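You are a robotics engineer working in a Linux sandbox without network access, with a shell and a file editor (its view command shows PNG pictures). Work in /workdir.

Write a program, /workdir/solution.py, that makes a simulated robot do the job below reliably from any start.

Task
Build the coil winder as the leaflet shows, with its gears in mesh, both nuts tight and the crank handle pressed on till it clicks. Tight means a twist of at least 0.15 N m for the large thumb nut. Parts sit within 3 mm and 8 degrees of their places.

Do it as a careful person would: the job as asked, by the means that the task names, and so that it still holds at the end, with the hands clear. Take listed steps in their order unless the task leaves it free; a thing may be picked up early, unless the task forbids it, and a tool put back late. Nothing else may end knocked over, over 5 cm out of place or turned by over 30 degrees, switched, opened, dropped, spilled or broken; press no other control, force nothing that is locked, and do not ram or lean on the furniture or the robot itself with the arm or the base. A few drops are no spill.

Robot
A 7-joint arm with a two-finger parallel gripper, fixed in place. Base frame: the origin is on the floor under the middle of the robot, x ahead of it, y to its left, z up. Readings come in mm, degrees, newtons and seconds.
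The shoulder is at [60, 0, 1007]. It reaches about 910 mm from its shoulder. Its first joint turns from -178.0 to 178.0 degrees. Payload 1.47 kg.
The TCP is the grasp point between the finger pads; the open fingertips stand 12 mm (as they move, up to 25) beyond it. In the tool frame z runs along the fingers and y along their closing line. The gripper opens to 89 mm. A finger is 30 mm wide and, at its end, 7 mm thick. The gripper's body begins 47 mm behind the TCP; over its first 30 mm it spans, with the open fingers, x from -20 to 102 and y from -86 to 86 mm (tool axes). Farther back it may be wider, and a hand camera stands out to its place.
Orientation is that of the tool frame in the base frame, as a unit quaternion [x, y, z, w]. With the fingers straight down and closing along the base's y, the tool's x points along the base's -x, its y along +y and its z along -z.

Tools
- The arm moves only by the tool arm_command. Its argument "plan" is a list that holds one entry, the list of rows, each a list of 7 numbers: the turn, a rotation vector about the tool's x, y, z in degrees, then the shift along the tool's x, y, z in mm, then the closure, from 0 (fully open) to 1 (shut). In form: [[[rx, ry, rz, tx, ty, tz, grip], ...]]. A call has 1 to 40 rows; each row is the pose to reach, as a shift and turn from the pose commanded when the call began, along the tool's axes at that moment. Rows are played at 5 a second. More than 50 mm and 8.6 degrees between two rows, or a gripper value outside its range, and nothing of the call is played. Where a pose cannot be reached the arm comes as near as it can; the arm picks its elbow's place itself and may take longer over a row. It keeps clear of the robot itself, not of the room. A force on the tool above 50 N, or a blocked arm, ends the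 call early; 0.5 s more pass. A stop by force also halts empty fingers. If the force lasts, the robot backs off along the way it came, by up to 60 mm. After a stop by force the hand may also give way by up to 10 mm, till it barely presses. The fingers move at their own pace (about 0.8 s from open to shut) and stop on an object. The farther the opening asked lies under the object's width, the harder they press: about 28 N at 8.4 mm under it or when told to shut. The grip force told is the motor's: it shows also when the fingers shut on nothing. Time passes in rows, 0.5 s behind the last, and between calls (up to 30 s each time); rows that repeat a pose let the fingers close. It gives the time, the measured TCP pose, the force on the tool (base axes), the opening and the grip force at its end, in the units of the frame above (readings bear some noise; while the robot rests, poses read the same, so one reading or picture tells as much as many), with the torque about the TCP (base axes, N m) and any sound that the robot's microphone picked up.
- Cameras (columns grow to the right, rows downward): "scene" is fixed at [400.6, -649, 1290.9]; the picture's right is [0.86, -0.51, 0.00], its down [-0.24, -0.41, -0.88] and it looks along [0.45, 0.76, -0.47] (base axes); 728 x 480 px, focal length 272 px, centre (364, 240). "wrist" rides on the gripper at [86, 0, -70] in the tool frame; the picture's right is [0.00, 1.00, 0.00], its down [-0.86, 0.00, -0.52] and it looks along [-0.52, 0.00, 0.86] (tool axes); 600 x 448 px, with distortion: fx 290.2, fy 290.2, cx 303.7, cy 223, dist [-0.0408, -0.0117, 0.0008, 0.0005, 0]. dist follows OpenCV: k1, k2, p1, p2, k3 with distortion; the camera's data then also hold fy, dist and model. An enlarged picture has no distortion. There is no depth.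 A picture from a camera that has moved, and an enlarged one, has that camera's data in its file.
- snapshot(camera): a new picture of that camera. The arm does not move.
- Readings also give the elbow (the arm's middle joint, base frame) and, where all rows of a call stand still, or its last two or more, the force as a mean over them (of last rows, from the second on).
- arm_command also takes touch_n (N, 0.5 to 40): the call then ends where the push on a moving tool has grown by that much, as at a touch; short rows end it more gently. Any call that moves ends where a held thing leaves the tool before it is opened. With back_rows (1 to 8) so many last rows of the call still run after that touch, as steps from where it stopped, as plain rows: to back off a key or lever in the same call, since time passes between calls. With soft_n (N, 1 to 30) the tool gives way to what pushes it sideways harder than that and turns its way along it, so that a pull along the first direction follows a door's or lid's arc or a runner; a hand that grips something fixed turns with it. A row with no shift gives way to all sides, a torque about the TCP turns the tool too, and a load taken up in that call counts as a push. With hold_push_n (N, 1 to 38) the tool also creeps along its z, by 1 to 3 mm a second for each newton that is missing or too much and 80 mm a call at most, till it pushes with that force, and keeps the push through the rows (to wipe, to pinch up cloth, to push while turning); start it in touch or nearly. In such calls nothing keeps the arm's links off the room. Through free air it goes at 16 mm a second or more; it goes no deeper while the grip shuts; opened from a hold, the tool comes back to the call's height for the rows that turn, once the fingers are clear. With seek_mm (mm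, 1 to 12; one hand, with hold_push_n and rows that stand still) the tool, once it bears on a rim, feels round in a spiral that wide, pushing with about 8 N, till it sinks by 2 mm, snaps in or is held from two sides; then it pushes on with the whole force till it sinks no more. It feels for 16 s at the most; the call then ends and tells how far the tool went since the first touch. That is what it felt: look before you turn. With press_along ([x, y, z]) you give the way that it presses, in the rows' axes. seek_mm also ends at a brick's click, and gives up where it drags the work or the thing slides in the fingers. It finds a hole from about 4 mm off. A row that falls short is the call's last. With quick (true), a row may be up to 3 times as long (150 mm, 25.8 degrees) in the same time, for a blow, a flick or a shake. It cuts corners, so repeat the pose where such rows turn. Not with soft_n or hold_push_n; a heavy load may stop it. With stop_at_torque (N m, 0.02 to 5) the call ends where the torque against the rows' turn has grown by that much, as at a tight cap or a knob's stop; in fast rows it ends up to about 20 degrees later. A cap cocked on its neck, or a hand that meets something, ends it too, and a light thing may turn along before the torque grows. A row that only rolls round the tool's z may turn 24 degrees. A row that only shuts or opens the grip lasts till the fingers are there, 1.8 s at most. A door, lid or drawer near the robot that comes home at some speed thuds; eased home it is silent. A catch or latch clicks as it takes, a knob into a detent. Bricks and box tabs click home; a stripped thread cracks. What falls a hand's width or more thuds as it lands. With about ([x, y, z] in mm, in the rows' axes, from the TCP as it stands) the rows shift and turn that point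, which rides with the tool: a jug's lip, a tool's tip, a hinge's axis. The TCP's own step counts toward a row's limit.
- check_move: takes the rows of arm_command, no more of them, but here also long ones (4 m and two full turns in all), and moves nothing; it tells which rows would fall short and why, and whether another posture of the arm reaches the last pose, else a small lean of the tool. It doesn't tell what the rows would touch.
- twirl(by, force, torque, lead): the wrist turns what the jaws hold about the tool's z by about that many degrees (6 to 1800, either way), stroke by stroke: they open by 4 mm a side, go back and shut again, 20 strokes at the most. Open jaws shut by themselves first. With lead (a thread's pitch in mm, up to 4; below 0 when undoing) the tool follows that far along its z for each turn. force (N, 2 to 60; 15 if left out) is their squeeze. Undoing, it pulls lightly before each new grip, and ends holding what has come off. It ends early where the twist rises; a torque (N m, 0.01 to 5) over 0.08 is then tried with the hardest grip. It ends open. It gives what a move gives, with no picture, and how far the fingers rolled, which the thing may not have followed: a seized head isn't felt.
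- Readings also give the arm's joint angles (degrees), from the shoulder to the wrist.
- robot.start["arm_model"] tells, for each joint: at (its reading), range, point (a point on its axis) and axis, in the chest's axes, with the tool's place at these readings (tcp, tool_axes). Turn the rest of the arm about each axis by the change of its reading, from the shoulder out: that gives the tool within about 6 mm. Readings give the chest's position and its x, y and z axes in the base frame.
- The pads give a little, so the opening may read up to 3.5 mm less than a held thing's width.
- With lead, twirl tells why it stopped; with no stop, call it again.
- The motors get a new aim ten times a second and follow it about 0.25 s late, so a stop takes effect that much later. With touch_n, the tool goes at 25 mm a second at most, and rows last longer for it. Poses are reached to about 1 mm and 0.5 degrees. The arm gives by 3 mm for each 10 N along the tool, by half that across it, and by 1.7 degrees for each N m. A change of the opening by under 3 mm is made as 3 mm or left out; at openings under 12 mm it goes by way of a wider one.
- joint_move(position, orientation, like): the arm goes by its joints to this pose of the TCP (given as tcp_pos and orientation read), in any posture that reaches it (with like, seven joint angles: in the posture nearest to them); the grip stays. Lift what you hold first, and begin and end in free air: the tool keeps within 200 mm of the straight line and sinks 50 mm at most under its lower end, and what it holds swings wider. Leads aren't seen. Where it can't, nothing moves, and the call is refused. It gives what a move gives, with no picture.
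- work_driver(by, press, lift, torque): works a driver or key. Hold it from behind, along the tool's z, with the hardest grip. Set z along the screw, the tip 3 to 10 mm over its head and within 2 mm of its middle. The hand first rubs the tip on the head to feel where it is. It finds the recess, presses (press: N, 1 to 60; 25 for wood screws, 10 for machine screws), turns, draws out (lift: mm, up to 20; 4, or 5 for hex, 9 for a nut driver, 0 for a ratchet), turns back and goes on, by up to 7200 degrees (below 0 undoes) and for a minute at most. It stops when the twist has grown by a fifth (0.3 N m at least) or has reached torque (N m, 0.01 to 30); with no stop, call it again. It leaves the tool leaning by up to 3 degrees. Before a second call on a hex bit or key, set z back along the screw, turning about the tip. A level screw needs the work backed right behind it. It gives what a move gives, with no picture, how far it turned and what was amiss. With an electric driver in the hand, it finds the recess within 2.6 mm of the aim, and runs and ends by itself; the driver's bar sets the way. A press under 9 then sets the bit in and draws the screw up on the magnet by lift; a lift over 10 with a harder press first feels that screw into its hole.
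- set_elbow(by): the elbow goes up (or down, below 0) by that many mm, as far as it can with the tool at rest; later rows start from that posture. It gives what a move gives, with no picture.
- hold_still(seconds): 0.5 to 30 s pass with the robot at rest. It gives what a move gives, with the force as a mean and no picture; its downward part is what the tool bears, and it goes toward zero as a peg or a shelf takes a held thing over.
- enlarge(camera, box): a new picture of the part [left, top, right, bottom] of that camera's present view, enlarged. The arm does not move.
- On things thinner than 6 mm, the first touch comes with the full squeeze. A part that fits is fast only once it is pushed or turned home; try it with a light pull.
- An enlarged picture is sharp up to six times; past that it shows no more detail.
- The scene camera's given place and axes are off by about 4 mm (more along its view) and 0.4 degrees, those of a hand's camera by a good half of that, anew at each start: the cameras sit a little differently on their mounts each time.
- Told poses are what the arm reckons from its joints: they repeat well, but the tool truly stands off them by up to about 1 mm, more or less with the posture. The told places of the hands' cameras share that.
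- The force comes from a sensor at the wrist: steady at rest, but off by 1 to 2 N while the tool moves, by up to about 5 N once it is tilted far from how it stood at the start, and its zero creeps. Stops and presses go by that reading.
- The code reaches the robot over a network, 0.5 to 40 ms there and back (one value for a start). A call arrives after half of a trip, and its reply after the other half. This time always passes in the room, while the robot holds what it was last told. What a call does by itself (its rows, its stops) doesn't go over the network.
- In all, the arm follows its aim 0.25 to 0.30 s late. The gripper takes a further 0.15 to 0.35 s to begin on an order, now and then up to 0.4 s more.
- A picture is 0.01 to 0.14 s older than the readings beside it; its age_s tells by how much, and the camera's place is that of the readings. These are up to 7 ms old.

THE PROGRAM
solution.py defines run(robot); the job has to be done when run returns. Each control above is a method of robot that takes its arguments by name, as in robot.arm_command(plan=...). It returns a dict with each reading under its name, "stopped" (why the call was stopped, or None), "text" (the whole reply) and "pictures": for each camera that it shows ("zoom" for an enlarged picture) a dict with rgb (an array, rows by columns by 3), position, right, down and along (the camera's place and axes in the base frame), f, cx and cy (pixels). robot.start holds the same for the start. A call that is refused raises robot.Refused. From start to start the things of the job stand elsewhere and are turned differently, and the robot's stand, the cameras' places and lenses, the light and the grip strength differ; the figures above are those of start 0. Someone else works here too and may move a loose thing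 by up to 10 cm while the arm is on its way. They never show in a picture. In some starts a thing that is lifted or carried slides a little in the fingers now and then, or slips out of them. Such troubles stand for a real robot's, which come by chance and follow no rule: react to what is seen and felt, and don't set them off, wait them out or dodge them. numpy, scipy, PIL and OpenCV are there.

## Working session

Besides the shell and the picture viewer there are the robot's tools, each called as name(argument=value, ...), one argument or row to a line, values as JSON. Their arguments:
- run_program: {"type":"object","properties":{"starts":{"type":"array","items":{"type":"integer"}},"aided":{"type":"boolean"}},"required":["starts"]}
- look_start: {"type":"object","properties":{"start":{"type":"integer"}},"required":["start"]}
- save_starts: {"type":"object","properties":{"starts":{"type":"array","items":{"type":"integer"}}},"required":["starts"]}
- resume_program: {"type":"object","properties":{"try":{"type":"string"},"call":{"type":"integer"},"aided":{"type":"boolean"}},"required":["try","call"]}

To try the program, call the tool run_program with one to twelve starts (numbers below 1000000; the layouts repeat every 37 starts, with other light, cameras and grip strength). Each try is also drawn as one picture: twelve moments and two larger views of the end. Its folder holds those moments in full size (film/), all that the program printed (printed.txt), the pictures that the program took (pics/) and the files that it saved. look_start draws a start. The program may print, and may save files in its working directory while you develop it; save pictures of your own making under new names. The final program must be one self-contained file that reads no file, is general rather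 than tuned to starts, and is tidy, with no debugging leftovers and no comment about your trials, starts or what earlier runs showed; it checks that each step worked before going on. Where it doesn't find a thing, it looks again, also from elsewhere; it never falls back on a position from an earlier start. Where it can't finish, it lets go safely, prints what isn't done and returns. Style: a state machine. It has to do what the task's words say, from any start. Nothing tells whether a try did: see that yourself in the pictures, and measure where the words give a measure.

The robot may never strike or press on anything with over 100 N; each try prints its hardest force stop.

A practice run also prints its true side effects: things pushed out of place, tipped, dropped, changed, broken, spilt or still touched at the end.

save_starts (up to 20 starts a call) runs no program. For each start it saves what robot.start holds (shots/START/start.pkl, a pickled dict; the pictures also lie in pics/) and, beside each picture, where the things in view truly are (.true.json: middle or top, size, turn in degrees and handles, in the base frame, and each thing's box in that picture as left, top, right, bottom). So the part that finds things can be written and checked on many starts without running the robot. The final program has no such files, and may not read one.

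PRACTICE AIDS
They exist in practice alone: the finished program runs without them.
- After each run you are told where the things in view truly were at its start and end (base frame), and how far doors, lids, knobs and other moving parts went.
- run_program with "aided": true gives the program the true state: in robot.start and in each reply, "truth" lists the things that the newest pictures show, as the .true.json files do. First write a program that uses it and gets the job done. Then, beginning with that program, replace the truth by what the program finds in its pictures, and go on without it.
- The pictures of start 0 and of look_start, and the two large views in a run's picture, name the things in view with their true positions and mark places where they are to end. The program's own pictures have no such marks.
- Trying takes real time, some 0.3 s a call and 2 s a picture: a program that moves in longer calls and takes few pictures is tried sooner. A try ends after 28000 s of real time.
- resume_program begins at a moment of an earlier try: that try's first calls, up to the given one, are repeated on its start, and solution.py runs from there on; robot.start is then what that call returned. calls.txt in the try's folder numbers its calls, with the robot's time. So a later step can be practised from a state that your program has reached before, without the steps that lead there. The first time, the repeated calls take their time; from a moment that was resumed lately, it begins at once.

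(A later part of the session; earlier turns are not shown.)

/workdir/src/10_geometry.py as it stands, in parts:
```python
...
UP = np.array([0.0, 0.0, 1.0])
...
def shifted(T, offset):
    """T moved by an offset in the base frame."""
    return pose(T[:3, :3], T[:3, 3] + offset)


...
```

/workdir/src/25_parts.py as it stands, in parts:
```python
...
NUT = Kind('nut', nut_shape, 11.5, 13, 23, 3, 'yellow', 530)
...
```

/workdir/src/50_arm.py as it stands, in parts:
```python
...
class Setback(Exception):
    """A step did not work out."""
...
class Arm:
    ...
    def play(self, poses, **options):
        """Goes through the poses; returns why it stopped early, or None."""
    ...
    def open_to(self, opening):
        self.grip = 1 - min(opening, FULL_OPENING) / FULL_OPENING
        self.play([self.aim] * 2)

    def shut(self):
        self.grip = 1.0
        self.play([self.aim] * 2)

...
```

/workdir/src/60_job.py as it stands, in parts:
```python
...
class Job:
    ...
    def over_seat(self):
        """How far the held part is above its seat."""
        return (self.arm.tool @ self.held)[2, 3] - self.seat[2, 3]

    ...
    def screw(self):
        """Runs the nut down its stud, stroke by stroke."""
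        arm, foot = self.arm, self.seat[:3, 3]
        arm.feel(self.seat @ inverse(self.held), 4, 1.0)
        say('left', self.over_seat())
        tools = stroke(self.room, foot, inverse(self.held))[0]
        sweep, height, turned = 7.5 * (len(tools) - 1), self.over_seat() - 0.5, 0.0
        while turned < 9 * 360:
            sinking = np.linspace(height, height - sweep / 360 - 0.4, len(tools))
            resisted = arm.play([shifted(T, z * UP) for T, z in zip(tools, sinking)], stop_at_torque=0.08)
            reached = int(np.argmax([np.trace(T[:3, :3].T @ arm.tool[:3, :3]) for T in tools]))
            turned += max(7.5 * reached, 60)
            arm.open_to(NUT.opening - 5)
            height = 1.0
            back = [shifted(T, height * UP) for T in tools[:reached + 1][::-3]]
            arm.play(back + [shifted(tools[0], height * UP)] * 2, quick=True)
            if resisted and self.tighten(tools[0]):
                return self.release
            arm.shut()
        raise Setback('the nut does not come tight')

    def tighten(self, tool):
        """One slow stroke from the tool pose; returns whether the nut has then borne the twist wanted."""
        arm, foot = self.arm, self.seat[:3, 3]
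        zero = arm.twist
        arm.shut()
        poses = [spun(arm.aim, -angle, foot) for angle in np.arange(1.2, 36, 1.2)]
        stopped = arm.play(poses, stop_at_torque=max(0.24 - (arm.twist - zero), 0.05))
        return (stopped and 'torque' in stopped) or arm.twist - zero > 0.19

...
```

```bash
cd /workdir && cat src/30_vision.py src/35_finding.py src/37_fitting.py
```

```text
# ---------------------------------------------------------------- measuring in pictures

MOUNT = pose(turn('y', -31.12) @ turn('z', 90), (85.7, 0.0, -70.8))  # the wrist camera in the tool frame


def told_pose(picture):
    axes = Rotation.from_matrix(np.c_[picture['right'], picture['down'], picture['along']])
    return pose(axes.as_matrix(), picture['position'])


class View:
    """One picture of the wrist camera without distortion, and where it was taken."""

    def __init__(self, picture, correction, opening):
        self.f, self.cx, self.cy = picture['f'], picture['cx'] - 0.5, picture['cy'] - 0.5
        self.rgb = picture['rgb']
        if picture.get('dist') is not None:
            matrix = np.array([[self.f, 0, self.cx], [0, picture['fy'], self.cy], [0, 0, 1]])
            self.rgb = cv2.undistort(self.rgb, matrix, np.array(picture['dist'], float))
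        self.height, self.width = self.rgb.shape[:2]
        self.told = told_pose(picture)
        self.tool = self.told @ inverse(MOUNT)
        self.camera = self.told @ correction
        self.opening = opening
        self._smooth = {}

    @property
    def eye(self):
        return self.camera[:3, 3]

    def smooth(self, sigma):
        if sigma not in self._smooth:
            self._smooth[sigma] = cv2.GaussianBlur(self.rgb.astype(np.float32), (0, 0), sigma)
        return self._smooth[sigma]

    def project(self, points):
        local = apply(inverse(self.camera), points)
        return local[..., :2] / np.maximum(local[..., 2:], 1e-3) * self.f + (self.cx, self.cy)

    def inside(self, pixels, border=3):
        return ((pixels >= border) & (pixels < (self.width - 1 - border, self.height - 1 - border))).all(-1)

    def on_level(self, pixels, z):
        """Where the rays through these pixels meet the height z."""
        pixels = np.asarray(pixels, float)
        rays = np.concatenate([(pixels - (self.cx, self.cy)) / self.f, np.ones(pixels.shape[:-1] + (1,))], -1)
        rays = rays @ self.camera[:3, :3].T
        return self.eye + rays * ((z - self.eye[2]) / np.minimum(rays[..., 2:], -1e-3))

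    def pixels_per_mm(self, point):
        return self.f / max(apply(inverse(self.camera), point)[2], 1.0)

    def sample(self, pixels, sigma):
        """Colours at pixels, an array of shape (a, b, 2)."""
        return cv2.remap(self.smooth(sigma), pixels.astype(np.float32), None, cv2.INTER_LINEAR,
                         borderMode=cv2.BORDER_REPLICATE)

    def unhidden(self, points, others):
        """Which points are hidden neither by the fingers nor by others, a list of (shape, pose)."""
        free = np.ones(len(points), bool)
        for shape, T in [(finger_shape(self.opening), self.tool)] + list(others):
            back = inverse(T)
            free &= ~shape.hides(apply(back, points), apply(back, self.eye), 0.7)
        return free

    def edges(self, shape, T, others):
        """The shape's visible edge points and tangents, in its own frame."""
        eye = apply(inverse(T), self.eye)
        points, tangents = shape.edges(eye)
        world = apply(T, points)
        seen = self.inside(self.project(world)) & ~shape.hides(points, eye, -0.12)
        seen &= self.unhidden(world, others)
        return points[seen], tangents[seen]

    def normals(self, world, tangents):
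        """Pixels of edge points, and the directions across the edges there."""
        pixels = self.project(world)
        along = self.project(world + 0.05 * tangents) - pixels
        along /= np.linalg.norm(along, axis=-1, keepdims=True) + 1e-12
        return pixels, np.stack([-along[..., 1], along[..., 0]], -1)


def contrast(before, after):
    """Size of a colour step, counted for more in the dark."""
    level = (before + after).mean(-1) / 2
    return np.linalg.norm(after - before, axis=-1) / np.sqrt((level + 25) / 150)


def find_edges(view, pixels, normals, reach):
    """For each point the offset along its normal to the most likely edge, and that edge's contrast."""
    step = max(0.5, reach / 14)
    offsets = np.arange(-round(reach / step) - 2, round(reach / step) + 3) * step
    line = pixels[:, None] + offsets[None, :, None] * normals[:, None]
    sideways = np.c_[normals[:, 1], -normals[:, 0]][:, None] * 1.2
    sigma = 0.7 if step < 0.9 else 1.3
    colours = sum(view.sample(line + k * sideways, sigma) for k in (-1, 0, 1)) / 3
    slope = np.linalg.norm(colours[:, 2:] - colours[:, :-2], axis=-1)
    strength = contrast(colours[:, :-2], colours[:, 2:]) / (2 * min(step, 1.0))
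    peak = (slope[:, 1:-1] >= slope[:, :-2]) & (slope[:, 1:-1] > slope[:, 2:])
    merit = peak * np.minimum(strength[:, 1:-1], 22.0) * np.exp(-(offsets[2:-2] / reach) ** 2)
    rows, best = np.arange(len(pixels)), merit.argmax(1)
    a, b, c = (slope[rows, best + k] for k in range(3))
    fine = np.clip((a - c) / (2 * np.minimum(a - 2 * b + c, -1e-6)), -0.5, 0.5)
    return offsets[best + 2] + fine * step, strength[rows, best + 1] * peak[rows, best]


def edge_weight(strength):
    return np.clip((strength - 3.0) / 12.0, 0.0, 1.0)


class Fit:
    """A shape's pose as measured; quality is the share of its visible edges found in place."""

    def __init__(self, T, quality=0.0, matches=()):
        self.T, self.quality, self.matches = T, quality, matches


def refine(views, shape, T, sigma, others=(), reaches=(2.5, 1.5, 0.9, 0.5, 0.3, 0.3)):
    """Pulls the shape's edges onto those of the views.

    sigma is how far the pose may be from T (mm along x, y, z, then degrees about them);
    reaches is how far edges are sought in each round (mm).
    """
    prior, stiffness = T, 1 / np.r_[sigma[:3], np.radians(sigma[3:])] ** 2
    for reach in reaches:
        matches = []
        for view in views:
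            points, tangents = view.edges(shape, T, others)
            if len(points) >= 8:
                pixels, normals = view.normals(apply(T, points), tangents @ T[:3, :3].T)
                span = max(2.0, reach * view.pixels_per_mm(T[:3, 3]))
                offset, strength = find_edges(view, pixels, normals, span)
                matches.append((view, points, pixels + offset[:, None] * normals, normals, strength, span))
        if not matches:
            return Fit(prior)
        for _ in range(4):
            normal_matrix, pull = np.diag(stiffness), stiffness * difference(prior, T)
            for view, points, found, normals, strength, span in matches:
                world = apply(T, points)
                local = apply(inverse(view.camera), world)
                error = ((found - view.project(world)) * normals).sum(1)
                slope = np.c_[normals, -(normals * local[:, :2]).sum(1) / local[:, 2]]
                slope = (slope * view.f / local[:, 2:]) @ view.camera[:3, :3].T
                jacobian = np.c_[slope, np.cross(world - T[:3, 3], slope)]
                scale = 0.3 * span
                weight = edge_weight(strength) / (1 + (error / scale) ** 2) ** 2 / (scale ** 2 + 1.0)
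                normal_matrix += jacobian.T @ (jacobian * weight[:, None])
                pull += jacobian.T @ (weight * error)
            T = nudged(T, np.linalg.solve(normal_matrix, pull))
    hits = []
    for view, points, found, normals, strength, span in matches:
        error = ((found - view.project(apply(T, points))) * normals).sum(1)
        hits.append((np.abs(error) < 0.5 * span) & (strength > 5.0))
    return Fit(T, float(np.concatenate(hits).mean()), matches)
# ---------------------------------------------------------------- finding things

HUES = {'red': (340, 369), 'orange': (9, 31), 'yellow': (31, 65), 'teal': (160, 198),
        'blue': (205, 243), 'purple': (248, 295)}


class Wall:
    """The line along the feet of the leaflets, which stand behind the work."""

    def __init__(self, angle, distance):
        self.normal, self.distance = direction(angle), distance

    def gap(self, points):
        """How far the points are in front of the line."""
        return self.distance - np.asarray(points)[..., :2] @ self.normal[:2]


def find_wall(views):
    """The longest straight step from the grey bench up to white card."""
    def best_line(angles, distances, half):
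        scores = np.zeros((len(angles), len(distances)))
        for row, angle in enumerate(angles):
            along = np.arange(-600, 900, 12.0)[None, :, None] * direction(angle + 90)
            line = distances[:, None, None] * direction(angle) + along + BENCH_Z * UP
            for view in views:
                front, back = (view.project(line + s * half * direction(angle)) for s in (-1, 1))
                seen = view.inside(front) & view.inside(back)
                front, back = (view.sample(p, 0.7).min(-1) + 5 for p in (front, back))
                scores[row] += (np.clip(back / front - 1.1, -0.1, 0.25) * seen * (front > 60)).sum(1)
        row, column = np.unravel_index(scores.argmax(), scores.shape)
        return angles[row], distances[column]

    angle, distance = best_line(np.arange(-60, 91, 1.5), np.arange(500, 1000, 5.0), 7.0)
    return Wall(*best_line(angle + np.arange(-2, 2.1, 0.25), distance + np.arange(-20, 21.0), 3.0))


class Blob:
    """A patch that stands out from the bench; doubt grows with a slanted or cut-off view of it."""

    def __init__(self, colour, outline, area, doubt):
        self.colour, self.area, self.doubt = colour, area, doubt
        centre, size, angle = cv2.minAreaRect(outline[:, :2].astype(np.float32))
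        self.centre = np.array([*centre, BENCH_Z])
        self.length, self.width = max(size), min(size)
        self.angle = angle if size[0] > size[1] else angle + 90

    def distance(self, points):
        """From the points to the patch's edge, below zero inside it."""
        offset = (points - self.centre) @ turn('z', self.angle)
        along = np.maximum(np.abs(offset[..., 0]) - (self.length - self.width) / 2, 0)
        return np.hypot(along, offset[..., 1]) - self.width / 2


def colour_masks(view, bench):
    """Masks by colour name, with the bench taken as neutral grey."""
    image = view.smooth(0.7)
    image = image / np.median(image[bench], axis=0)
    hue, saturation, value = cv2.split(cv2.cvtColor(image.astype(np.float32), cv2.COLOR_RGB2HSV))
    masks = {}
    for name, (low, high) in HUES.items():
        least = 0.36 if name == 'blue' else 0.22
        masks[name] = ((hue - low) % 360 < high - low) & (saturation > least) & (saturation * value > 0.13)
    grey = image.mean(-1)
    small = cv2.resize(np.where(bench & (saturation < 0.2), grey, 1.0), None, fx=0.25, fy=0.25,
                       interpolation=cv2.INTER_AREA)
    window = int(np.clip(9 * view.f / (view.eye[2] - BENCH_Z), 6, 25)) * 2 + 1
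    around = cv2.medianBlur(np.clip(small * 120, 0, 255).astype(np.uint8), window)
    around = cv2.resize(around, (view.width, view.height)).astype(np.float32) / 120
    masks['white'] = (grey > 1.16 * around) & (saturation < 0.16) & bench
    masks['black'] = (value < 0.58 * around) & (saturation * value < 0.16) & bench
    return masks


def find_blobs(view, wall, others=()):
    """The patches on the bench in this view, leaving out what others, a list of (shape, pose), hide."""
    grid = np.stack(np.meshgrid(np.arange(2, view.width + 2, 4), np.arange(2, view.height + 2, 4)), -1)
    ground = view.on_level(grid, BENCH_Z)
    free = view.unhidden(ground.reshape(-1, 3), others).reshape(grid.shape[:2])
    free = cv2.erode(free.astype(np.uint8), np.ones((3, 3))) > 0
    free &= np.linalg.norm(ground - view.eye, axis=-1) < 2.2 * (view.eye[2] - BENCH_Z)

    def full(mask):
        return np.repeat(np.repeat(mask, 4, 0), 4, 1)[:view.height, :view.width]

    gap = wall.gap(ground)
    bench = full(free & (gap > 7) & (gap < BENCH_DEPTH - 4))
    near = full(free & (gap > 3) & (gap < BENCH_DEPTH + 30))
    if bench.sum() < 2000:
        return []
    border = cv2.erode(near.astype(np.uint8), np.ones((5, 5)), borderValue=0) == 0
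    blobs = []
    for colour, mask in colour_masks(view, bench).items():
        mask = cv2.morphologyEx((mask & near).astype(np.uint8), cv2.MORPH_CLOSE, np.ones((3, 3)))
        for contour in cv2.findContours(mask, cv2.RETR_EXTERNAL, cv2.CHAIN_APPROX_NONE)[0]:
            pixels = contour[:, 0]
            if len(pixels) < 12:
                continue
            outline = view.on_level(pixels, BENCH_Z + (26 if colour == 'white' else 13))
            area = cv2.contourArea(outline[:, :2].astype(np.float32))
            if area > 90:
                slant = apart(outline.mean(0), view.eye) / (view.eye[2] - BENCH_Z)
                blobs.append(Blob(colour, outline, area, slant + 2.0 * border[pixels[:, 1], pixels[:, 0]].any()))
    coloured = [b for b in blobs if b.colour in HUES]
    return coloured + [b for b in blobs if b.colour not in HUES and b.length < 60 and b.width > 9
                       and all(c.distance(b.centre) > 7 for c in coloured)]


def merge_blobs(blobs):
    """Keeps the best sighting of each patch."""
    kept = []
    for blob in sorted(blobs, key=lambda b: b.doubt):
        if all(k.colour != blob.colour or k.distance(blob.centre) > 6 for k in kept):
            kept.append(blob)
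    return kept


def base_guesses(blobs):
    """Poses at which an orange, a teal and a yellow spot lie in a row as on the base."""
    spots = [[b for b in blobs if b.colour == colour and b.length < 45] for colour in ('orange', 'teal', 'yellow')]
    guesses = []
    for first, middle, last in itertools.product(*spots):
        error = abs(apart(first.centre, last.centre) - 2 * AXLE) + apart((first.centre + last.centre) / 2, middle.centre)
        if error < 14:
            guesses.append((error, upright(middle.centre, heading(last.centre - first.centre))))
    return [T for _, T in sorted(guesses, key=lambda g: g[0])]
# ---------------------------------------------------------------- fitting the kit's shapes


def edge_scores(view, shape, T, steps, others, blur):
    """How well the shape's edges lie on those of the view, for T nudged by each of steps."""
    points, tangents = view.edges(shape, T, others)
    if len(points) < 12:
        return np.zeros(len(steps))
    every = max(1, len(points) // 150)
    arms, tangents = points[::every] @ T[:3, :3].T, tangents[::every] @ T[:3, :3].T
    turns = Rotation.from_rotvec(steps[:, 3:]).as_matrix().transpose(0, 2, 1)
    pixels, normals = view.normals(arms @ turns + (T[:3, 3] + steps[:, :3])[:, None], tangents @ turns)
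    span = max(1.0, round(2 * blur * view.pixels_per_mm(T[:3, 3])) / 2)
    before, after = (view.sample(pixels + s * span * normals, 0.6 * span) for s in (-1, 1))
    return (np.sqrt(np.minimum(contrast(before, after), 70.0) / 70.0) * view.inside(pixels)).mean(1)


def search(view, shape, starts, others, blur, *sweeps):
    """The best pose on a grid about any of starts; a sweep is a step (6 numbers) and its multiples to try."""
    steps = np.zeros((1, 6))
    for step, multiples in sweeps:
        steps = (steps[:, None] + np.outer(multiples, step)[None]).reshape(-1, 6)
    scores = np.array([np.concatenate([edge_scores(view, shape, T, steps[k:k + 2000], others, blur)
                                       for k in range(0, len(steps), 2000)]) for T in starts])
    start, step = np.unravel_index(scores.argmax(), scores.shape)
    return nudged(starts[start], steps[step])


def slide(axis, reach, step):
    return np.r_[axis, 0, 0, 0], np.arange(-round(reach / step), round(reach / step) + 1) * step


def swing(axis, reach, step):
    return np.r_[0, 0, 0, np.radians(axis)], np.arange(-round(reach / step), round(reach / step) + 1) * step


def slides(reach, step):
    return slide((1, 0, 0), reach, step), slide((0, 1, 0), reach, step)


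def fit_turned(view, kind, T, sigma, others):
    """Measures a keyed part that is nearly at T but for a turn about its axis."""
    starts = [T @ upright((0, 0, 0), yaw) for yaw in range(0, kind.period, 30)]
    sweeps = (*slides(1.2, 0.6), swing(T[:3, 2], 15, 1.5))
    groups = [[start] for start in starts] if kind.period == 60 else [starts]
    fits = [refine([view], kind.shape, search(view, kind.shape, group, others, 0.5, *sweeps), sigma, others,
                   (1.2, 0.8, 0.5, 0.3, 0.3)) for group in groups]
    return max(fits, key=lambda fit: fit.quality)


def fit_base(view, T):
    T = search(view, BASE, [T], (), 1.0, *slides(12, 1.0), swing(UP, 10, 1.25))
    return refine([view], BASE, T, (3, 3, 3, 0.3, 0.3, 3))


def fit_standing(view, kind, T, reach, others=()):
    """Measures a part that stands upright within reach of T, however it is turned."""
    sigma = (3, 3, 1.0, 0.01, 0.01, 5 if kind.period else 0.01)
    if kind is PLATE:
        T = search(view, kind.shape, [T], others, 1.5, *slides(reach, 1.5), swing(UP, 6, 1.0))
    else:
        T = search(view, kind.rough, [T], others, 0.8, *slides(reach, 0.8))
        if kind.period:
            return fit_turned(view, kind, T, sigma, others)
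    return refine([view], kind.shape, T, sigma, others, (1.2, 0.8, 0.5, 0.3, 0.3))


def fit_lying(view, kind, centre, reach, others=()):
    """Measures a round part that lies on its side with its middle within reach of centre."""
    middle = pose(None, (0, 0, -kind.height / 2))
    starts = [pose(turn('z', yaw) @ turn('y', 88.5), (*centre[:2], BENCH_Z + kind.width / 2)) @ middle
              for yaw in range(0, 360, 12)]
    T = search(view, kind.shape, starts, others, 0.8, *slides(reach, 1.0))
    ends = (T, T @ inverse(middle) @ pose(turn('x', 180)) @ middle)
    fits = [refine([view], kind.shape, end, (3, 3, 0.7, 3, 3, 8), others, (2.0, 1.5, 1.0, 0.6, 0.4, 0.3, 0.3))
            for end in ends]
    return max(fits, key=lambda fit: fit.quality)


def fit_held(views, kind, T):
    """Measures a part that was last known at T between the fingers, where it may have slid."""
    spin = 5 if kind.period else 0.01
    fit = refine(views, kind.shape, T, (0.7, 0.7, 0.7, 2, 2, spin), (), (1.5, 1.0, 0.6, 0.4, 0.3, 0.3))
    if fit.quality < kind.good + 0.15:
        view, across = views[0], views[0].tool[:3, 1]
        T = search(view, kind.rough, [T], (), 0.8, slide(np.cross(UP, across), 12, 0.8), slide(UP, 12, 0.8),
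                   slide(across, 1, 1.0), swing(across, 12, 3.0))
        sigma = (3, 3, 3, 5, 5, spin)
        keyed = kind.period and kind is not PLATE
        anew = fit_turned(view, kind, T, sigma, ()) if keyed else refine(views, kind.shape, T, sigma)
        if anew.quality > fit.quality + 0.08:
            return anew
    return fit


def calibrate(views, T):
    """The camera's true seat on the hand, and the base's pose, from views of the base at several yaws."""
    sigma = np.r_[2.5, 2.5, 2.5, np.radians([0.3] * 3), 20, 20, 0.2, np.radians([0.05, 0.05, 10])]

    def unpack(x):
        correction = nudged(np.eye(4), x[:6] * sigma[:6])
        for view in views:
            view.camera = view.told @ correction
        return correction, nudged(T, x[6:] * sigma[6:])

    def residuals(x):
        base = unpack(x)[1]
        errors = [x]
        for view, points, found, normals, strength, span in matches:
            error = ((found - view.project(apply(base, points))) * normals).sum(1) / (0.6 * span)
            errors.append(np.sqrt(edge_weight(strength) / (1 + error ** 2)) * error)
        return np.concatenate(errors)

    fits = [fit_base(view, T) for view in views]
    matches = [match for fit in fits for match in fit.matches]
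    correction, base = unpack(least_squares(residuals, np.zeros(12)).x)
    return correction, refine(views, BASE, base, (1, 1, 0.2, 0.05, 0.05, 1), (), (0.5, 0.3))
```

```bash
cd /workdir && cat src/40_room.py dev/x_dev.py dev/resume.py dev/build.sh dev/lib.py; cut -c1-300 dev/x_resume.py
```

```text
# ---------------------------------------------------------------- where the hand can go

SHOULDER = np.array([60.0, 0.0, 1007.0])
LONGEST = 643.0  # from the shoulder to the wrist joint, a little short of the straight arm
HEIGHTS = {'red': 26, 'orange': 45, 'yellow': 33, 'teal': 22, 'blue': 32, 'purple': 12, 'white': 26, 'black': 18}
HOVER = 65.0


def wrist_joint(tools):
    """From the shoulder to the wrist joint, which lies 76 mm beside the tool's axis; for one pose or many."""
    axis = tools[..., :3, 2]
    offset = tools[..., :3, 3] - 247 * axis - SHOULDER
    beside = offset - (offset * axis).sum(-1, keepdims=True) * axis
    return offset - 76 * beside / np.linalg.norm(beside, axis=-1, keepdims=True)


def stretch(tools):
    return np.linalg.norm(wrist_joint(tools), axis=-1)


def wrist_bend(tools):
    """About the angle between the forearm and the tool, with the elbow up; the arm is clumsy near 0."""
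    wrist = wrist_joint(tools)
    length, flat = np.linalg.norm(wrist, axis=-1), np.linalg.norm(wrist[..., :2], axis=-1)
    corner = np.arccos(np.clip((351.2 ** 2 + length ** 2 - 297.7 ** 2) / (2 * 351.2 * length), -1, 1))
    slope = np.arctan2(wrist[..., 2], flat) - corner - math.radians(12.7)
    outward = (wrist[..., :2] * tools[..., :2, 2]).sum(-1) / flat
    return np.degrees(np.arccos(np.clip(outward * np.cos(slope) + tools[..., 2, 2] * np.sin(slope), -1, 1)))


def hand_angles(tools):
    """The camera's direction, counted from straight away from the robot, and the lean."""
    outward = tools[..., :2, 3] - SHOULDER[:2]
    yaw = np.arctan2(tools[..., 1, 1], tools[..., 0, 1]) + np.pi / 2
    lean = np.arctan2(tools[..., 0, 2] * np.cos(yaw) + tools[..., 1, 2] * np.sin(yaw), -tools[..., 2, 2])
    return wrap(np.degrees(yaw - np.arctan2(outward[..., 1], outward[..., 0]))), np.degrees(lean)


def hand_at(position, twist, lean):
    return pose(hand_rotation(heading(position - SHOULDER) + twist, lean), position)


def carried(tools, points):
    """Points of the tool frame, in the base frame for each of many tool poses."""
    return points @ tools[..., :3, :3].swapaxes(-1, -2) + tools[..., None, :3, 3]


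def shortfall(clearance, wanted, least):
    """A cost that is 0 with the wanted clearance, 1 with the least, and endless below that."""
    return np.where(clearance < least, np.inf, (np.maximum(wanted - clearance, 0) / (wanted - least)) ** 2)


class Room:
    """What is known to stand about; fitted holds each fitted part's pose on the base."""

    def __init__(self):
        self.wall = None
        self.blobs = []
        self.base = None
        self.fitted = {}

    def things(self, without=None):
        """The base and what is fitted to it, as (shape, pose)."""
        if self.base is None:
            return []
        return [(BASE, self.base)] + [(step.kind.shape, self.base @ T)
                                      for step, T in self.fitted.items() if step is not without]

    def ceiling(self):
        """A height that is well over everything on the bench."""
        return BENCH_Z + 15 + max([51] + [T[2, 3] + step.kind.height for step, T in self.fitted.items()])

    def loose(self):
        """The patches that are not the base or on it."""
        if self.base is None:
            return self.blobs
        return [b for b in self.blobs if (np.abs(apply(inverse(self.base), b.centre)[:2]) > (112, 50)).any()]

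    def wall_clearance(self, points):
        height = points[..., 2] - BENCH_Z
        recess = np.minimum(0.25 * height, 0.72 * (LEAFLET_TOP - points[..., 2]))
        return np.where(points[..., 2] < LEAFLET_TOP + 25, self.wall.gap(points) + np.maximum(recess, 0), 999.0)

    def cost(self, tools, opening, own=None):
        """How awkward each of the tool poses is, coming from above; endless where it cannot be.

        own is the foot of the part that is being taken, which is no obstacle.
        """
        tools = np.asarray(tools)
        raised = pose(None, HOVER * UP) @ tools
        twist, lean = hand_angles(tools)
        cost = shortfall(LONGEST - stretch(tools), 25, 0) + shortfall(LONGEST + 4 - stretch(raised), 10, 0)
        cost += shortfall(145 - np.abs(twist), 130, 0) + (lean * np.sin(np.radians(twist)) / 25) ** 2
        cost += 8 * shortfall(wrist_bend(tools), 26, -1)
        possible = np.isfinite(cost)
        local, pad = hand_points(opening)
        points = carried(tools[possible], local)
        to_wall = np.minimum(self.wall_clearance(points), self.wall_clearance(points + HOVER * UP))
        crowding = 2 * shortfall((to_wall - pad).min(1), 25, 3)
        crowding += shortfall((points[..., 2] - pad - BENCH_Z).min(1), 0.6, 0.5)
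        for shape, T in self.things():
            for clearance in shape.clearances(apply(inverse(T), points)):
                crowding += shortfall((clearance - pad).min(1), 6, 0.5)
        for blob in self.loose():
            if own is None or blob.distance(own) > 3:
                height = 18 if blob.length > 150 else HEIGHTS[blob.colour]
                clearance = np.maximum(blob.distance(points), points[..., 2] - BENCH_Z - height) - pad
                crowding += 4 * shortfall(np.maximum(clearance.min(1), -3), 8, -3.1)
        cost[possible] += crowding
        return cost

    def cleared(self, tool, points, floor):
        """The tool pose, shifted until these points of its frame are above floor and off the wall, in reach."""
        tool = shifted(tool, max(0.0, floor - apply(tool, points)[:, 2].min()) * UP)
        for _ in range(12):
            short = 15 - self.wall_clearance(apply(tool, points)).min()
            tool = shifted(tool, -max(short, 0.0) * self.wall.normal)
            over = stretch(tool) - LONGEST - 4
            if over <= 0:
                break
            tool = shifted(tool, -(over + 0.5) * direction(heading(tool[:3, 3] - SHOULDER)))
        return tool

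    def route(self, start, goal, points):
        """Ways from start to goal for the hand and its load: up, across, and down."""
        floor = self.ceiling()
        ends = [shifted(T, max(0.0, floor - apply(T, points)[:, 2].min()) * UP) for T in (start, goal)]
        first, last = (np.r_[T[:3, 3], hand_angles(T)] for T in ends)
        count = 2 + int(max(np.linalg.norm((last - first)[:3]) / 40, np.abs(last - first)[3:].max() / 8))
        across = [self.cleared(hand_at(x[:3], *x[3:]), points, floor) for x in np.linspace(first, last, count + 1)[1:-1]]
        return [ends[0]], across + [ends[1]], [goal]

    def seats(self, step):
        """The poses in which the step's part fits at its place, and a cost for each."""
        kind, foot = step.kind, np.array([step.x, 0.0, step.seat])
        mate = self.fitted.get(step.mate)
        if kind is PLATE:
            yaws = np.array([0.0, 180.0])
        elif kind in (TEAL, YELLOW):
            yaws = np.arange(0, 360, 30.0) - yaw_of(mate) * 26 / 12
        elif kind in (WHEEL, BOBBIN):
            yaws = np.arange(0, 360, 60.0) + yaw_of(mate)
        else:
            yaws = np.arange(0, 360, 10.0)
        if kind is HANDLE:
            foot = apply(mate, (CRANK, 0, 12))
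        unlike_leaflet = {ORANGE: 0.3 * (yaws % 60 > 0), WHEEL: np.abs(wrap(yaws - 180)) / 100}.get(kind, 0 * yaws)
        return np.array([self.base @ upright(foot, yaw) for yaw in yaws]), unlike_leaflet
import pickle, base64, os, time, traceback
from PIL import Image
np.set_printoptions(precision=2, suppress=True, linewidth=200)
class Counted:
    def __init__(s, robot): s._r = robot; s.n = 0; s.start = robot.start; s.Refused = robot.Refused; s.t = 0
    def __getattr__(s, name):
        f = getattr(s._r, name)
        def g(**k):
            s.n += 1; r = f(**k); s.t = r.get('time_s', s.t); s.last = r
            if name not in ('snapshot', 'enlarge'): LOG.write(f"  #{s.n} {name.replace('arm_command', '')} {({a: b for a, b in k.items() if a not in ('plan', 'press_along', 'position', 'orientation', 'like')})} rows={len(k['plan'][0]) if 'plan' in k else ''} t={r.get('time_s')} p={r.get('tcp_pos')} F={r.get('force')} M={r.get('wrist_torque')} w={r.get('gripper_width')} q={[round(a) for a in r.get('joint angles', [])]} {(r.get('stopped') or '')[:90]}\n")
            if name not in ('arm_command', 'snapshot', 'enlarge') or r.get('stopped') or any(w in r.get('text', '') for w in ('sound', 'heard', 'click', 'thud', 'crack')): LOG.write('    TEXT ' + ' | '.join(l for l in r['text'].split('\n') if not l.startswith(('time_s', 'tcp_pos', 'orient', 'force', 'wrist_t', 'gripper_w', 'joint', 'elbow', 'chest', 'stopped in'))) + '\n')
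            return r
        return g
LOG = None; JOB = None; SEEN = [0]
def say(*a):
    LOG.write(' '.join(str(x) for x in a) + '\n'); LOG.flush()
_refine = refine
def refine(views, shape, T, sigma, others=(), reaches=(2.5, 1.5, 0.9, 0.5, 0.3, 0.3)):
    fit = _refine(views, shape, T, sigma, others, reaches)
    import sys
    SEEN[0] += 1; who = sys._getframe(1).f_code.co_name
    d = difference(fit.T, T); d[3:] *= 57.3
    say(f' fit{SEEN[0]:03d} {who} q={fit.quality:.2f} n={sum(len(m[1]) for m in fit.matches)} d={d} at={fit.T[:3, 3]} yaw={yaw_of(fit.T):.1f} tilt={tilt_of(fit.T):.1f}')
    ims = []
    for v in views:
        im = v.rgb.copy(); p, t = v.edges(shape, fit.T, others)
        for u in v.project(apply(fit.T, p)): cv2.circle(im, tuple(np.round(u * 16).astype(int)), 16, (0, 255, 0), -1, cv2.LINE_AA, 4)
        ims.append(im)
    h = max(i.shape[0] for i in ims)
    Image.fromarray(np.concatenate([np.pad(i, ((0, h - i.shape[0]), (0, 0), (0, 0))) for i in ims], 1)).save(f'fit{SEEN[0]:03d}_{who}.jpg', quality=88)
    return fit
KINDS = [ORANGE, TEAL, YELLOW, RISER, PILLAR, PLATE, NUT, WHEEL, BOBBIN, HANDLE]
def pack(o):
    if isinstance(o, Step): return ('@step', STEPS.index(o))
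    if isinstance(o, Kind): return ('@kind', KINDS.index(o))
    if isinstance(o, View): return None
    if isinstance(o, np.ndarray): return ('@np', o.tolist())
    if isinstance(o, np.generic): return o.item()
    if isinstance(o, dict): return ('@dict', [(pack(k), pack(v)) for k, v in o.items()])
    if isinstance(o, (list, tuple, set)): return ('@' + type(o).__name__, [pack(x) for x in o])
    if type(o).__name__ in ('Room', 'Wall', 'Blob', 'Grasp'): return ('@obj', type(o).__name__, pack(o.__dict__))
    return o
def unpack(o):
    if not isinstance(o, tuple): return o
    k = o[0]
    if k == '@step': return STEPS[o[1]]
    if k == '@kind': return KINDS[o[1]]
    if k == '@np': return np.array(o[1])
    if k == '@dict': return {unpack(a): unpack(b) for a, b in o[1]}
    if k == '@obj':
        x = globals()[o[1]].__new__(globals()[o[1]]); x.__dict__.update(unpack(o[2])); return x
    return {'@list': list, '@tuple': tuple, '@set': set}[k](unpack(x) for x in o[1])
RESUME = None; STOP = None
def begin(robot):
    global LOG, JOB
    LOG = open('log.txt', 'w'); r = Counted(robot); job = JOB = Job(r); state = job.survey
    if RESUME:
        s = pickle.loads(base64.b64decode(RESUME))
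        job.__dict__.update(unpack(s['job'])); job.arm.correction = unpack(s['correction']); job.arm.grip = s['grip']; r.n = s['n']
        state = getattr(job, s['state'])
    return r, job, state
STATES = {}
def mark(r, job, state):
    say(f'== call {r.n} t={r.t} {state.__name__} {job.step.name if job.step else ""}')
    STATES[r.n] = dict(job=pack({k: v for k, v in job.__dict__.items() if k not in ('arm', 'robot')}), correction=pack(job.arm.correction), grip=job.arm.grip, n=r.n, state=state.__name__)
def finish():
    pickle.dump(STATES, open('states.pkl', 'wb')); LOG.close()
def run(robot):
    r, job, state = begin(robot)
    try:
        while state and not (STOP and STOP(job, state)):
            mark(r, job, state); state = job.advance(state) if hasattr(job, 'advance') else state()
    except Exception as e:
        say(traceback.format_exc()); print('EXC', repr(e), 'call', r.n, job.step.name if job.step else '')
    finish()
# resume.py runfolder call [state] -> writes dev/x_resume.py
import sys,pickle,base64
s=pickle.load(open(f'/workdir/runs/{sys.argv[1]}/states.pkl','rb'))[int(sys.argv[2])]
if len(sys.argv)>3: s['state']=sys.argv[3]
open('/workdir/dev/x_resume.py','w').write('RESUME = %r\n'%base64.b64encode(pickle.dumps(s)).decode()); print(s['state'])
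#!/bin/bash
# build.sh [extra.py ...]: concatenates src into solution.py (extras are appended and may override run)
cd /workdir
python3 - "$@" <<'P'
import sys,glob
fs=sorted(glob.glob('src/*.py'))+sys.argv[1:]
parts=[open(f).read().strip('\n') for f in fs]
open('solution.py','w').write('\n\n\n'.join(parts)+'\n')
P
python3 -m py_compile solution.py && wc -l solution.py
import glob,pickle,json,sys,re
for f in sorted(glob.glob('/workdir/src/*.py')): exec(compile(open(f).read(),f,'exec'))
from PIL import Image
np.set_printoptions(precision=2,suppress=True,linewidth=160)
def draw(view,shape,T,others=(),S=1,im=None):
    if im is None: im=cv2.resize(view.rgb,None,fx=S,fy=S,interpolation=cv2.INTER_CUBIC)
    p,t=view.edges(shape,T,others)
    for u in view.project(apply(T,p)): cv2.circle(im,tuple(np.round(((u+.5)*S-.5)*16).astype(int)),16,(0,255,0),-1,cv2.LINE_AA,4)
    return im
def save(ims,name,n=3):
    h=max(i.shape[0] for i in ims);w=max(i.shape[1] for i in ims)
    W=np.zeros((h*((len(ims)+n-1)//n),w*n,3),np.uint8)
    for k,i in enumerate(ims): W[k//n*h:k//n*h+i.shape[0],k%n*w:k%n*w+i.shape[1]]=i
    Image.fromarray(W).save(name)
def loadpic(path):
    d=json.load(open(path[:-4]+'.json')); d={k:(np.array(v) if isinstance(v,list) else v) for k,v in d.items()}
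    d['rgb']=np.array(Image.open(path).convert('RGB')); return d
def truth(s):
    t={}
    for c in('scene','wrist'):
        for th in json.load(open(f'/workdir/shots/{s%37}/pics/000_{c}.true.json'))['things']: t[(th['name'],tuple(th['centre']))]=th
    return list(t.values())
RESUME = 'gASVaB8AAAAAAAB9lCiMA2pvYpSMBUBkaWN0lF2UKIwEcm9vbZSMBEBvYmqUjARSb29tlGgCXZQojAR3YWxslGgFjARXYWxslGgCXZQojAZub3JtYWyUjANAbnCUXZQoRz/wAAAAAAAARwAAAAAAAAAARwAAAAAAAAAAZYaUhpSMCGRpc3RhbmNllEdAg4AAAAAAAIaUZYaUh5SGlIwFYmxvYnOUjAVAbGlzdJRdlChoBYwEQmxvYpRoAl2UKIwGY29sb3VylIwGb3JhbmdllIaUjARhcmVhlE
```

resume_program(
  try="013_start7",
  call=202,
)

```text
start 7: the program ran to its end; ended at 304 s after 2 calls; force stops 0; side effects: cw nut1 is still touched; picture: runs/017_start7/film.png
truly, at the start (base frame, mm): winder base middle [507.0, 275.0, 755.0], turned -97.0 degrees; orange crank gear middle [371.0, 387.0, 752.0], turned -103.0 degrees; teal double gear middle [462.0, 560.0, 741.0], turned -106.0 degrees; yellow spindle gear middle [474.0, 481.0, 746.0], turned 160.0 degrees; walnut top plate middle [526.0, 31.0, 745.0], turned -85.0 degrees; white pillar middle [537.0, 538.0, 743.0], turned 44.0 degrees; white pillar middle [565.0, 468.0, 743.0], turned -37.0 degrees; red hand wheel middle [343.0, 273.0, 743.0], turned 12.0 degrees; blue bobbin middle [482.0, -116.0, 746.0], turned 20.0 degrees; large thumb nut middle [455.0, 73.0, 737.0], turned 142.0 degrees; large thumb nut middle [367.0, 165.0, 737.0], turned -63.0 degrees; black crank handle middle [408.0, 269.0, 739.0], turned 71.0 degrees
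truly, at the end (base frame, mm): winder base middle [507.0, 275.0, 755.0], turned -97.0 degrees; orange crank gear middle [512.0, 313.0, 766.0], turned -97.0 degrees; teal double gear middle [507.0, 275.0, 754.0], turned -97.0 degrees; yellow spindle gear middle [502.0, 237.0, 772.0], turned 174.0 degrees; walnut top plate middle [507.0, 275.0, 771.0], turned 83.0 degrees; white pillar middle [518.0, 362.0, 755.0], turned -101.0 degrees; red hand wheel middle [343.0, 273.0, 743.0], turned 12.0 degrees; blue bobbin middle [482.0, -116.0, 746.0], turned 20.0 degrees; large thumb nut middle [455.0, 73.0, 737.0], turned 142.0 degrees; large thumb nut middle [517.0, 362.0, 786.0], turned -26.0 degrees; black crank handle middle [408.0, 269.0, 739.0], turned 71.0 degrees; winder leaflet middle [719.0, 490.0, 863.0], turned -90.0 degrees; plate rest middle [526.0, 31.0, 736.0], turned -85.0 degrees; turntable leaflet middle [721.0, 65.0, 863.0], turned 90.0 degrees; teal turntable base middle [940.0, 290.0, 748.0], turned 90.0 degrees
setback: row 1 steps farther than a row can; nothing moved
```

```bash
cd /workdir && cut -c1-260 runs/017_start7/log.txt; cat runs/017_start7/calls.txt | tail -5; ls runs/017_start7
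```

```text
== call 202 t=0 screw the nut at the orange end
  #203  {'touch_n': 4} rows=10 t=304.0 p=[518.4, 362.6, 808.7] F=[-0.6, -0.1, 0.1] M=[0.02, -0.05, -0.02] w=22.8 q=[37, 36, 2, 93, -4, 56, -22] stopped in row 5: the force on the tool changed by as much as was asked; the commanded pos
    TEXT gripper_force: 27.2
left 5.167971016724437
SETBACK row 1 steps farther than a row can; nothing moved
199 300.4 s arm_command
200 300.4 s enlarge
201 301.4 s arm_command
202 302.3 s arm_command
203 304.0 s arm_command
calls.txt
film
film.png
log.txt
printed.txt
solution.py
states.pkl
```

```bash
cd /workdir && python3 - <<'P'
import re
p='src/60_job.py'; s=open(p).read()
old=s[s.index("        sweep, height, turned = 7.5"):s.index("    def tighten(")]
new='''        height, turned = self.over_seat() - 0.5, 0.0

        def reached():
            return int(np.argmax([np.trace(T[:3, :3].T @ arm.tool[:3, :3]) for T in tools]))

        while turned < 9 * 360:
            first = reached()
            sinking = np.linspace(height, height - 7.5 * (len(tools) - first) / 360 - 0.4, len(tools) - first)
            resisted = arm.play([shifted(T, z * UP) for T, z in zip(tools[first:], sinking)], stop_at_torque=0.08)
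            turned += max(7.5 * (reached() - first), 60)
            arm.open_to(NUT.opening - 5)
            height = 1.0
            arm.play([shifted(T, height * UP) for T in [*tools[reached()::-3], tools[0], tools[0]]], quick=True)
            if resisted and self.tighten():
                return self.release
            arm.shut()
        raise Setback('the nut does not come tight')

'''
s=s.replace(old,new).replace("def tighten(self, tool):","def tighten(self):").replace("One slow stroke from the tool pose; returns","One slow stroke; returns")
open(p,'w').write(s)
P
dev/build.sh dev/x_dev.py dev/x_resume.py
```

```text
1633 solution.py
```

resume_program(
  try="013_start7",
  call=202,
)

```text
start 7: the program ran to its end; ended at 771 s after 187 calls; force stops 0; side effects: none; picture: runs/018_start7/film.png
truly, at the start (base frame, mm): winder base middle [507.0, 275.0, 755.0], turned -97.0 degrees; orange crank gear middle [371.0, 387.0, 752.0], turned -103.0 degrees; teal double gear middle [462.0, 560.0, 741.0], turned -106.0 degrees; yellow spindle gear middle [474.0, 481.0, 746.0], turned 160.0 degrees; walnut top plate middle [526.0, 31.0, 745.0], turned -85.0 degrees; white pillar middle [537.0, 538.0, 743.0], turned 44.0 degrees; white pillar middle [565.0, 468.0, 743.0], turned -37.0 degrees; red hand wheel middle [343.0, 273.0, 743.0], turned 12.0 degrees; blue bobbin middle [482.0, -116.0, 746.0], turned 20.0 degrees; large thumb nut middle [455.0, 73.0, 737.0], turned 142.0 degrees; large thumb nut middle [367.0, 165.0, 737.0], turned -63.0 degrees; black crank handle middle [408.0, 269.0, 739.0], turned 71.0 degrees
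truly, at the end (base frame, mm): winder base middle [507.0, 274.0, 755.0], turned -97.0 degrees; orange crank gear middle [511.0, 312.0, 766.0], turned -97.0 degrees; teal double gear middle [507.0, 274.0, 754.0], turned -97.0 degrees; walnut top plate middle [506.0, 274.0, 771.0], turned 83.0 degrees; white pillar middle [496.0, 186.0, 755.0], turned -5.0 degrees; white pillar middle [517.0, 362.0, 755.0], turned -102.0 degrees; red hand wheel middle [511.0, 313.0, 789.0], turned 83.0 degrees; blue bobbin middle [502.0, 236.0, 792.0], turned 113.0 degrees; large thumb nut middle [496.0, 187.0, 780.0], turned -66.0 degrees; large thumb nut middle [517.0, 362.0, 780.0], turned -30.0 degrees; black crank handle middle [414.0, 361.0, 746.0], turned 74.0 degrees; winder leaflet middle [719.0, 490.0, 863.0], turned -90.0 degrees; plate rest middle [526.0, 31.0, 736.0], turned -85.0 degrees; turntable leaflet middle [721.0, 65.0, 863.0], turned 90.0 degrees
setback: the arm stopped on its way: stopped in row 25: the held thing left the tool; the commanded pose is now the measured one
```

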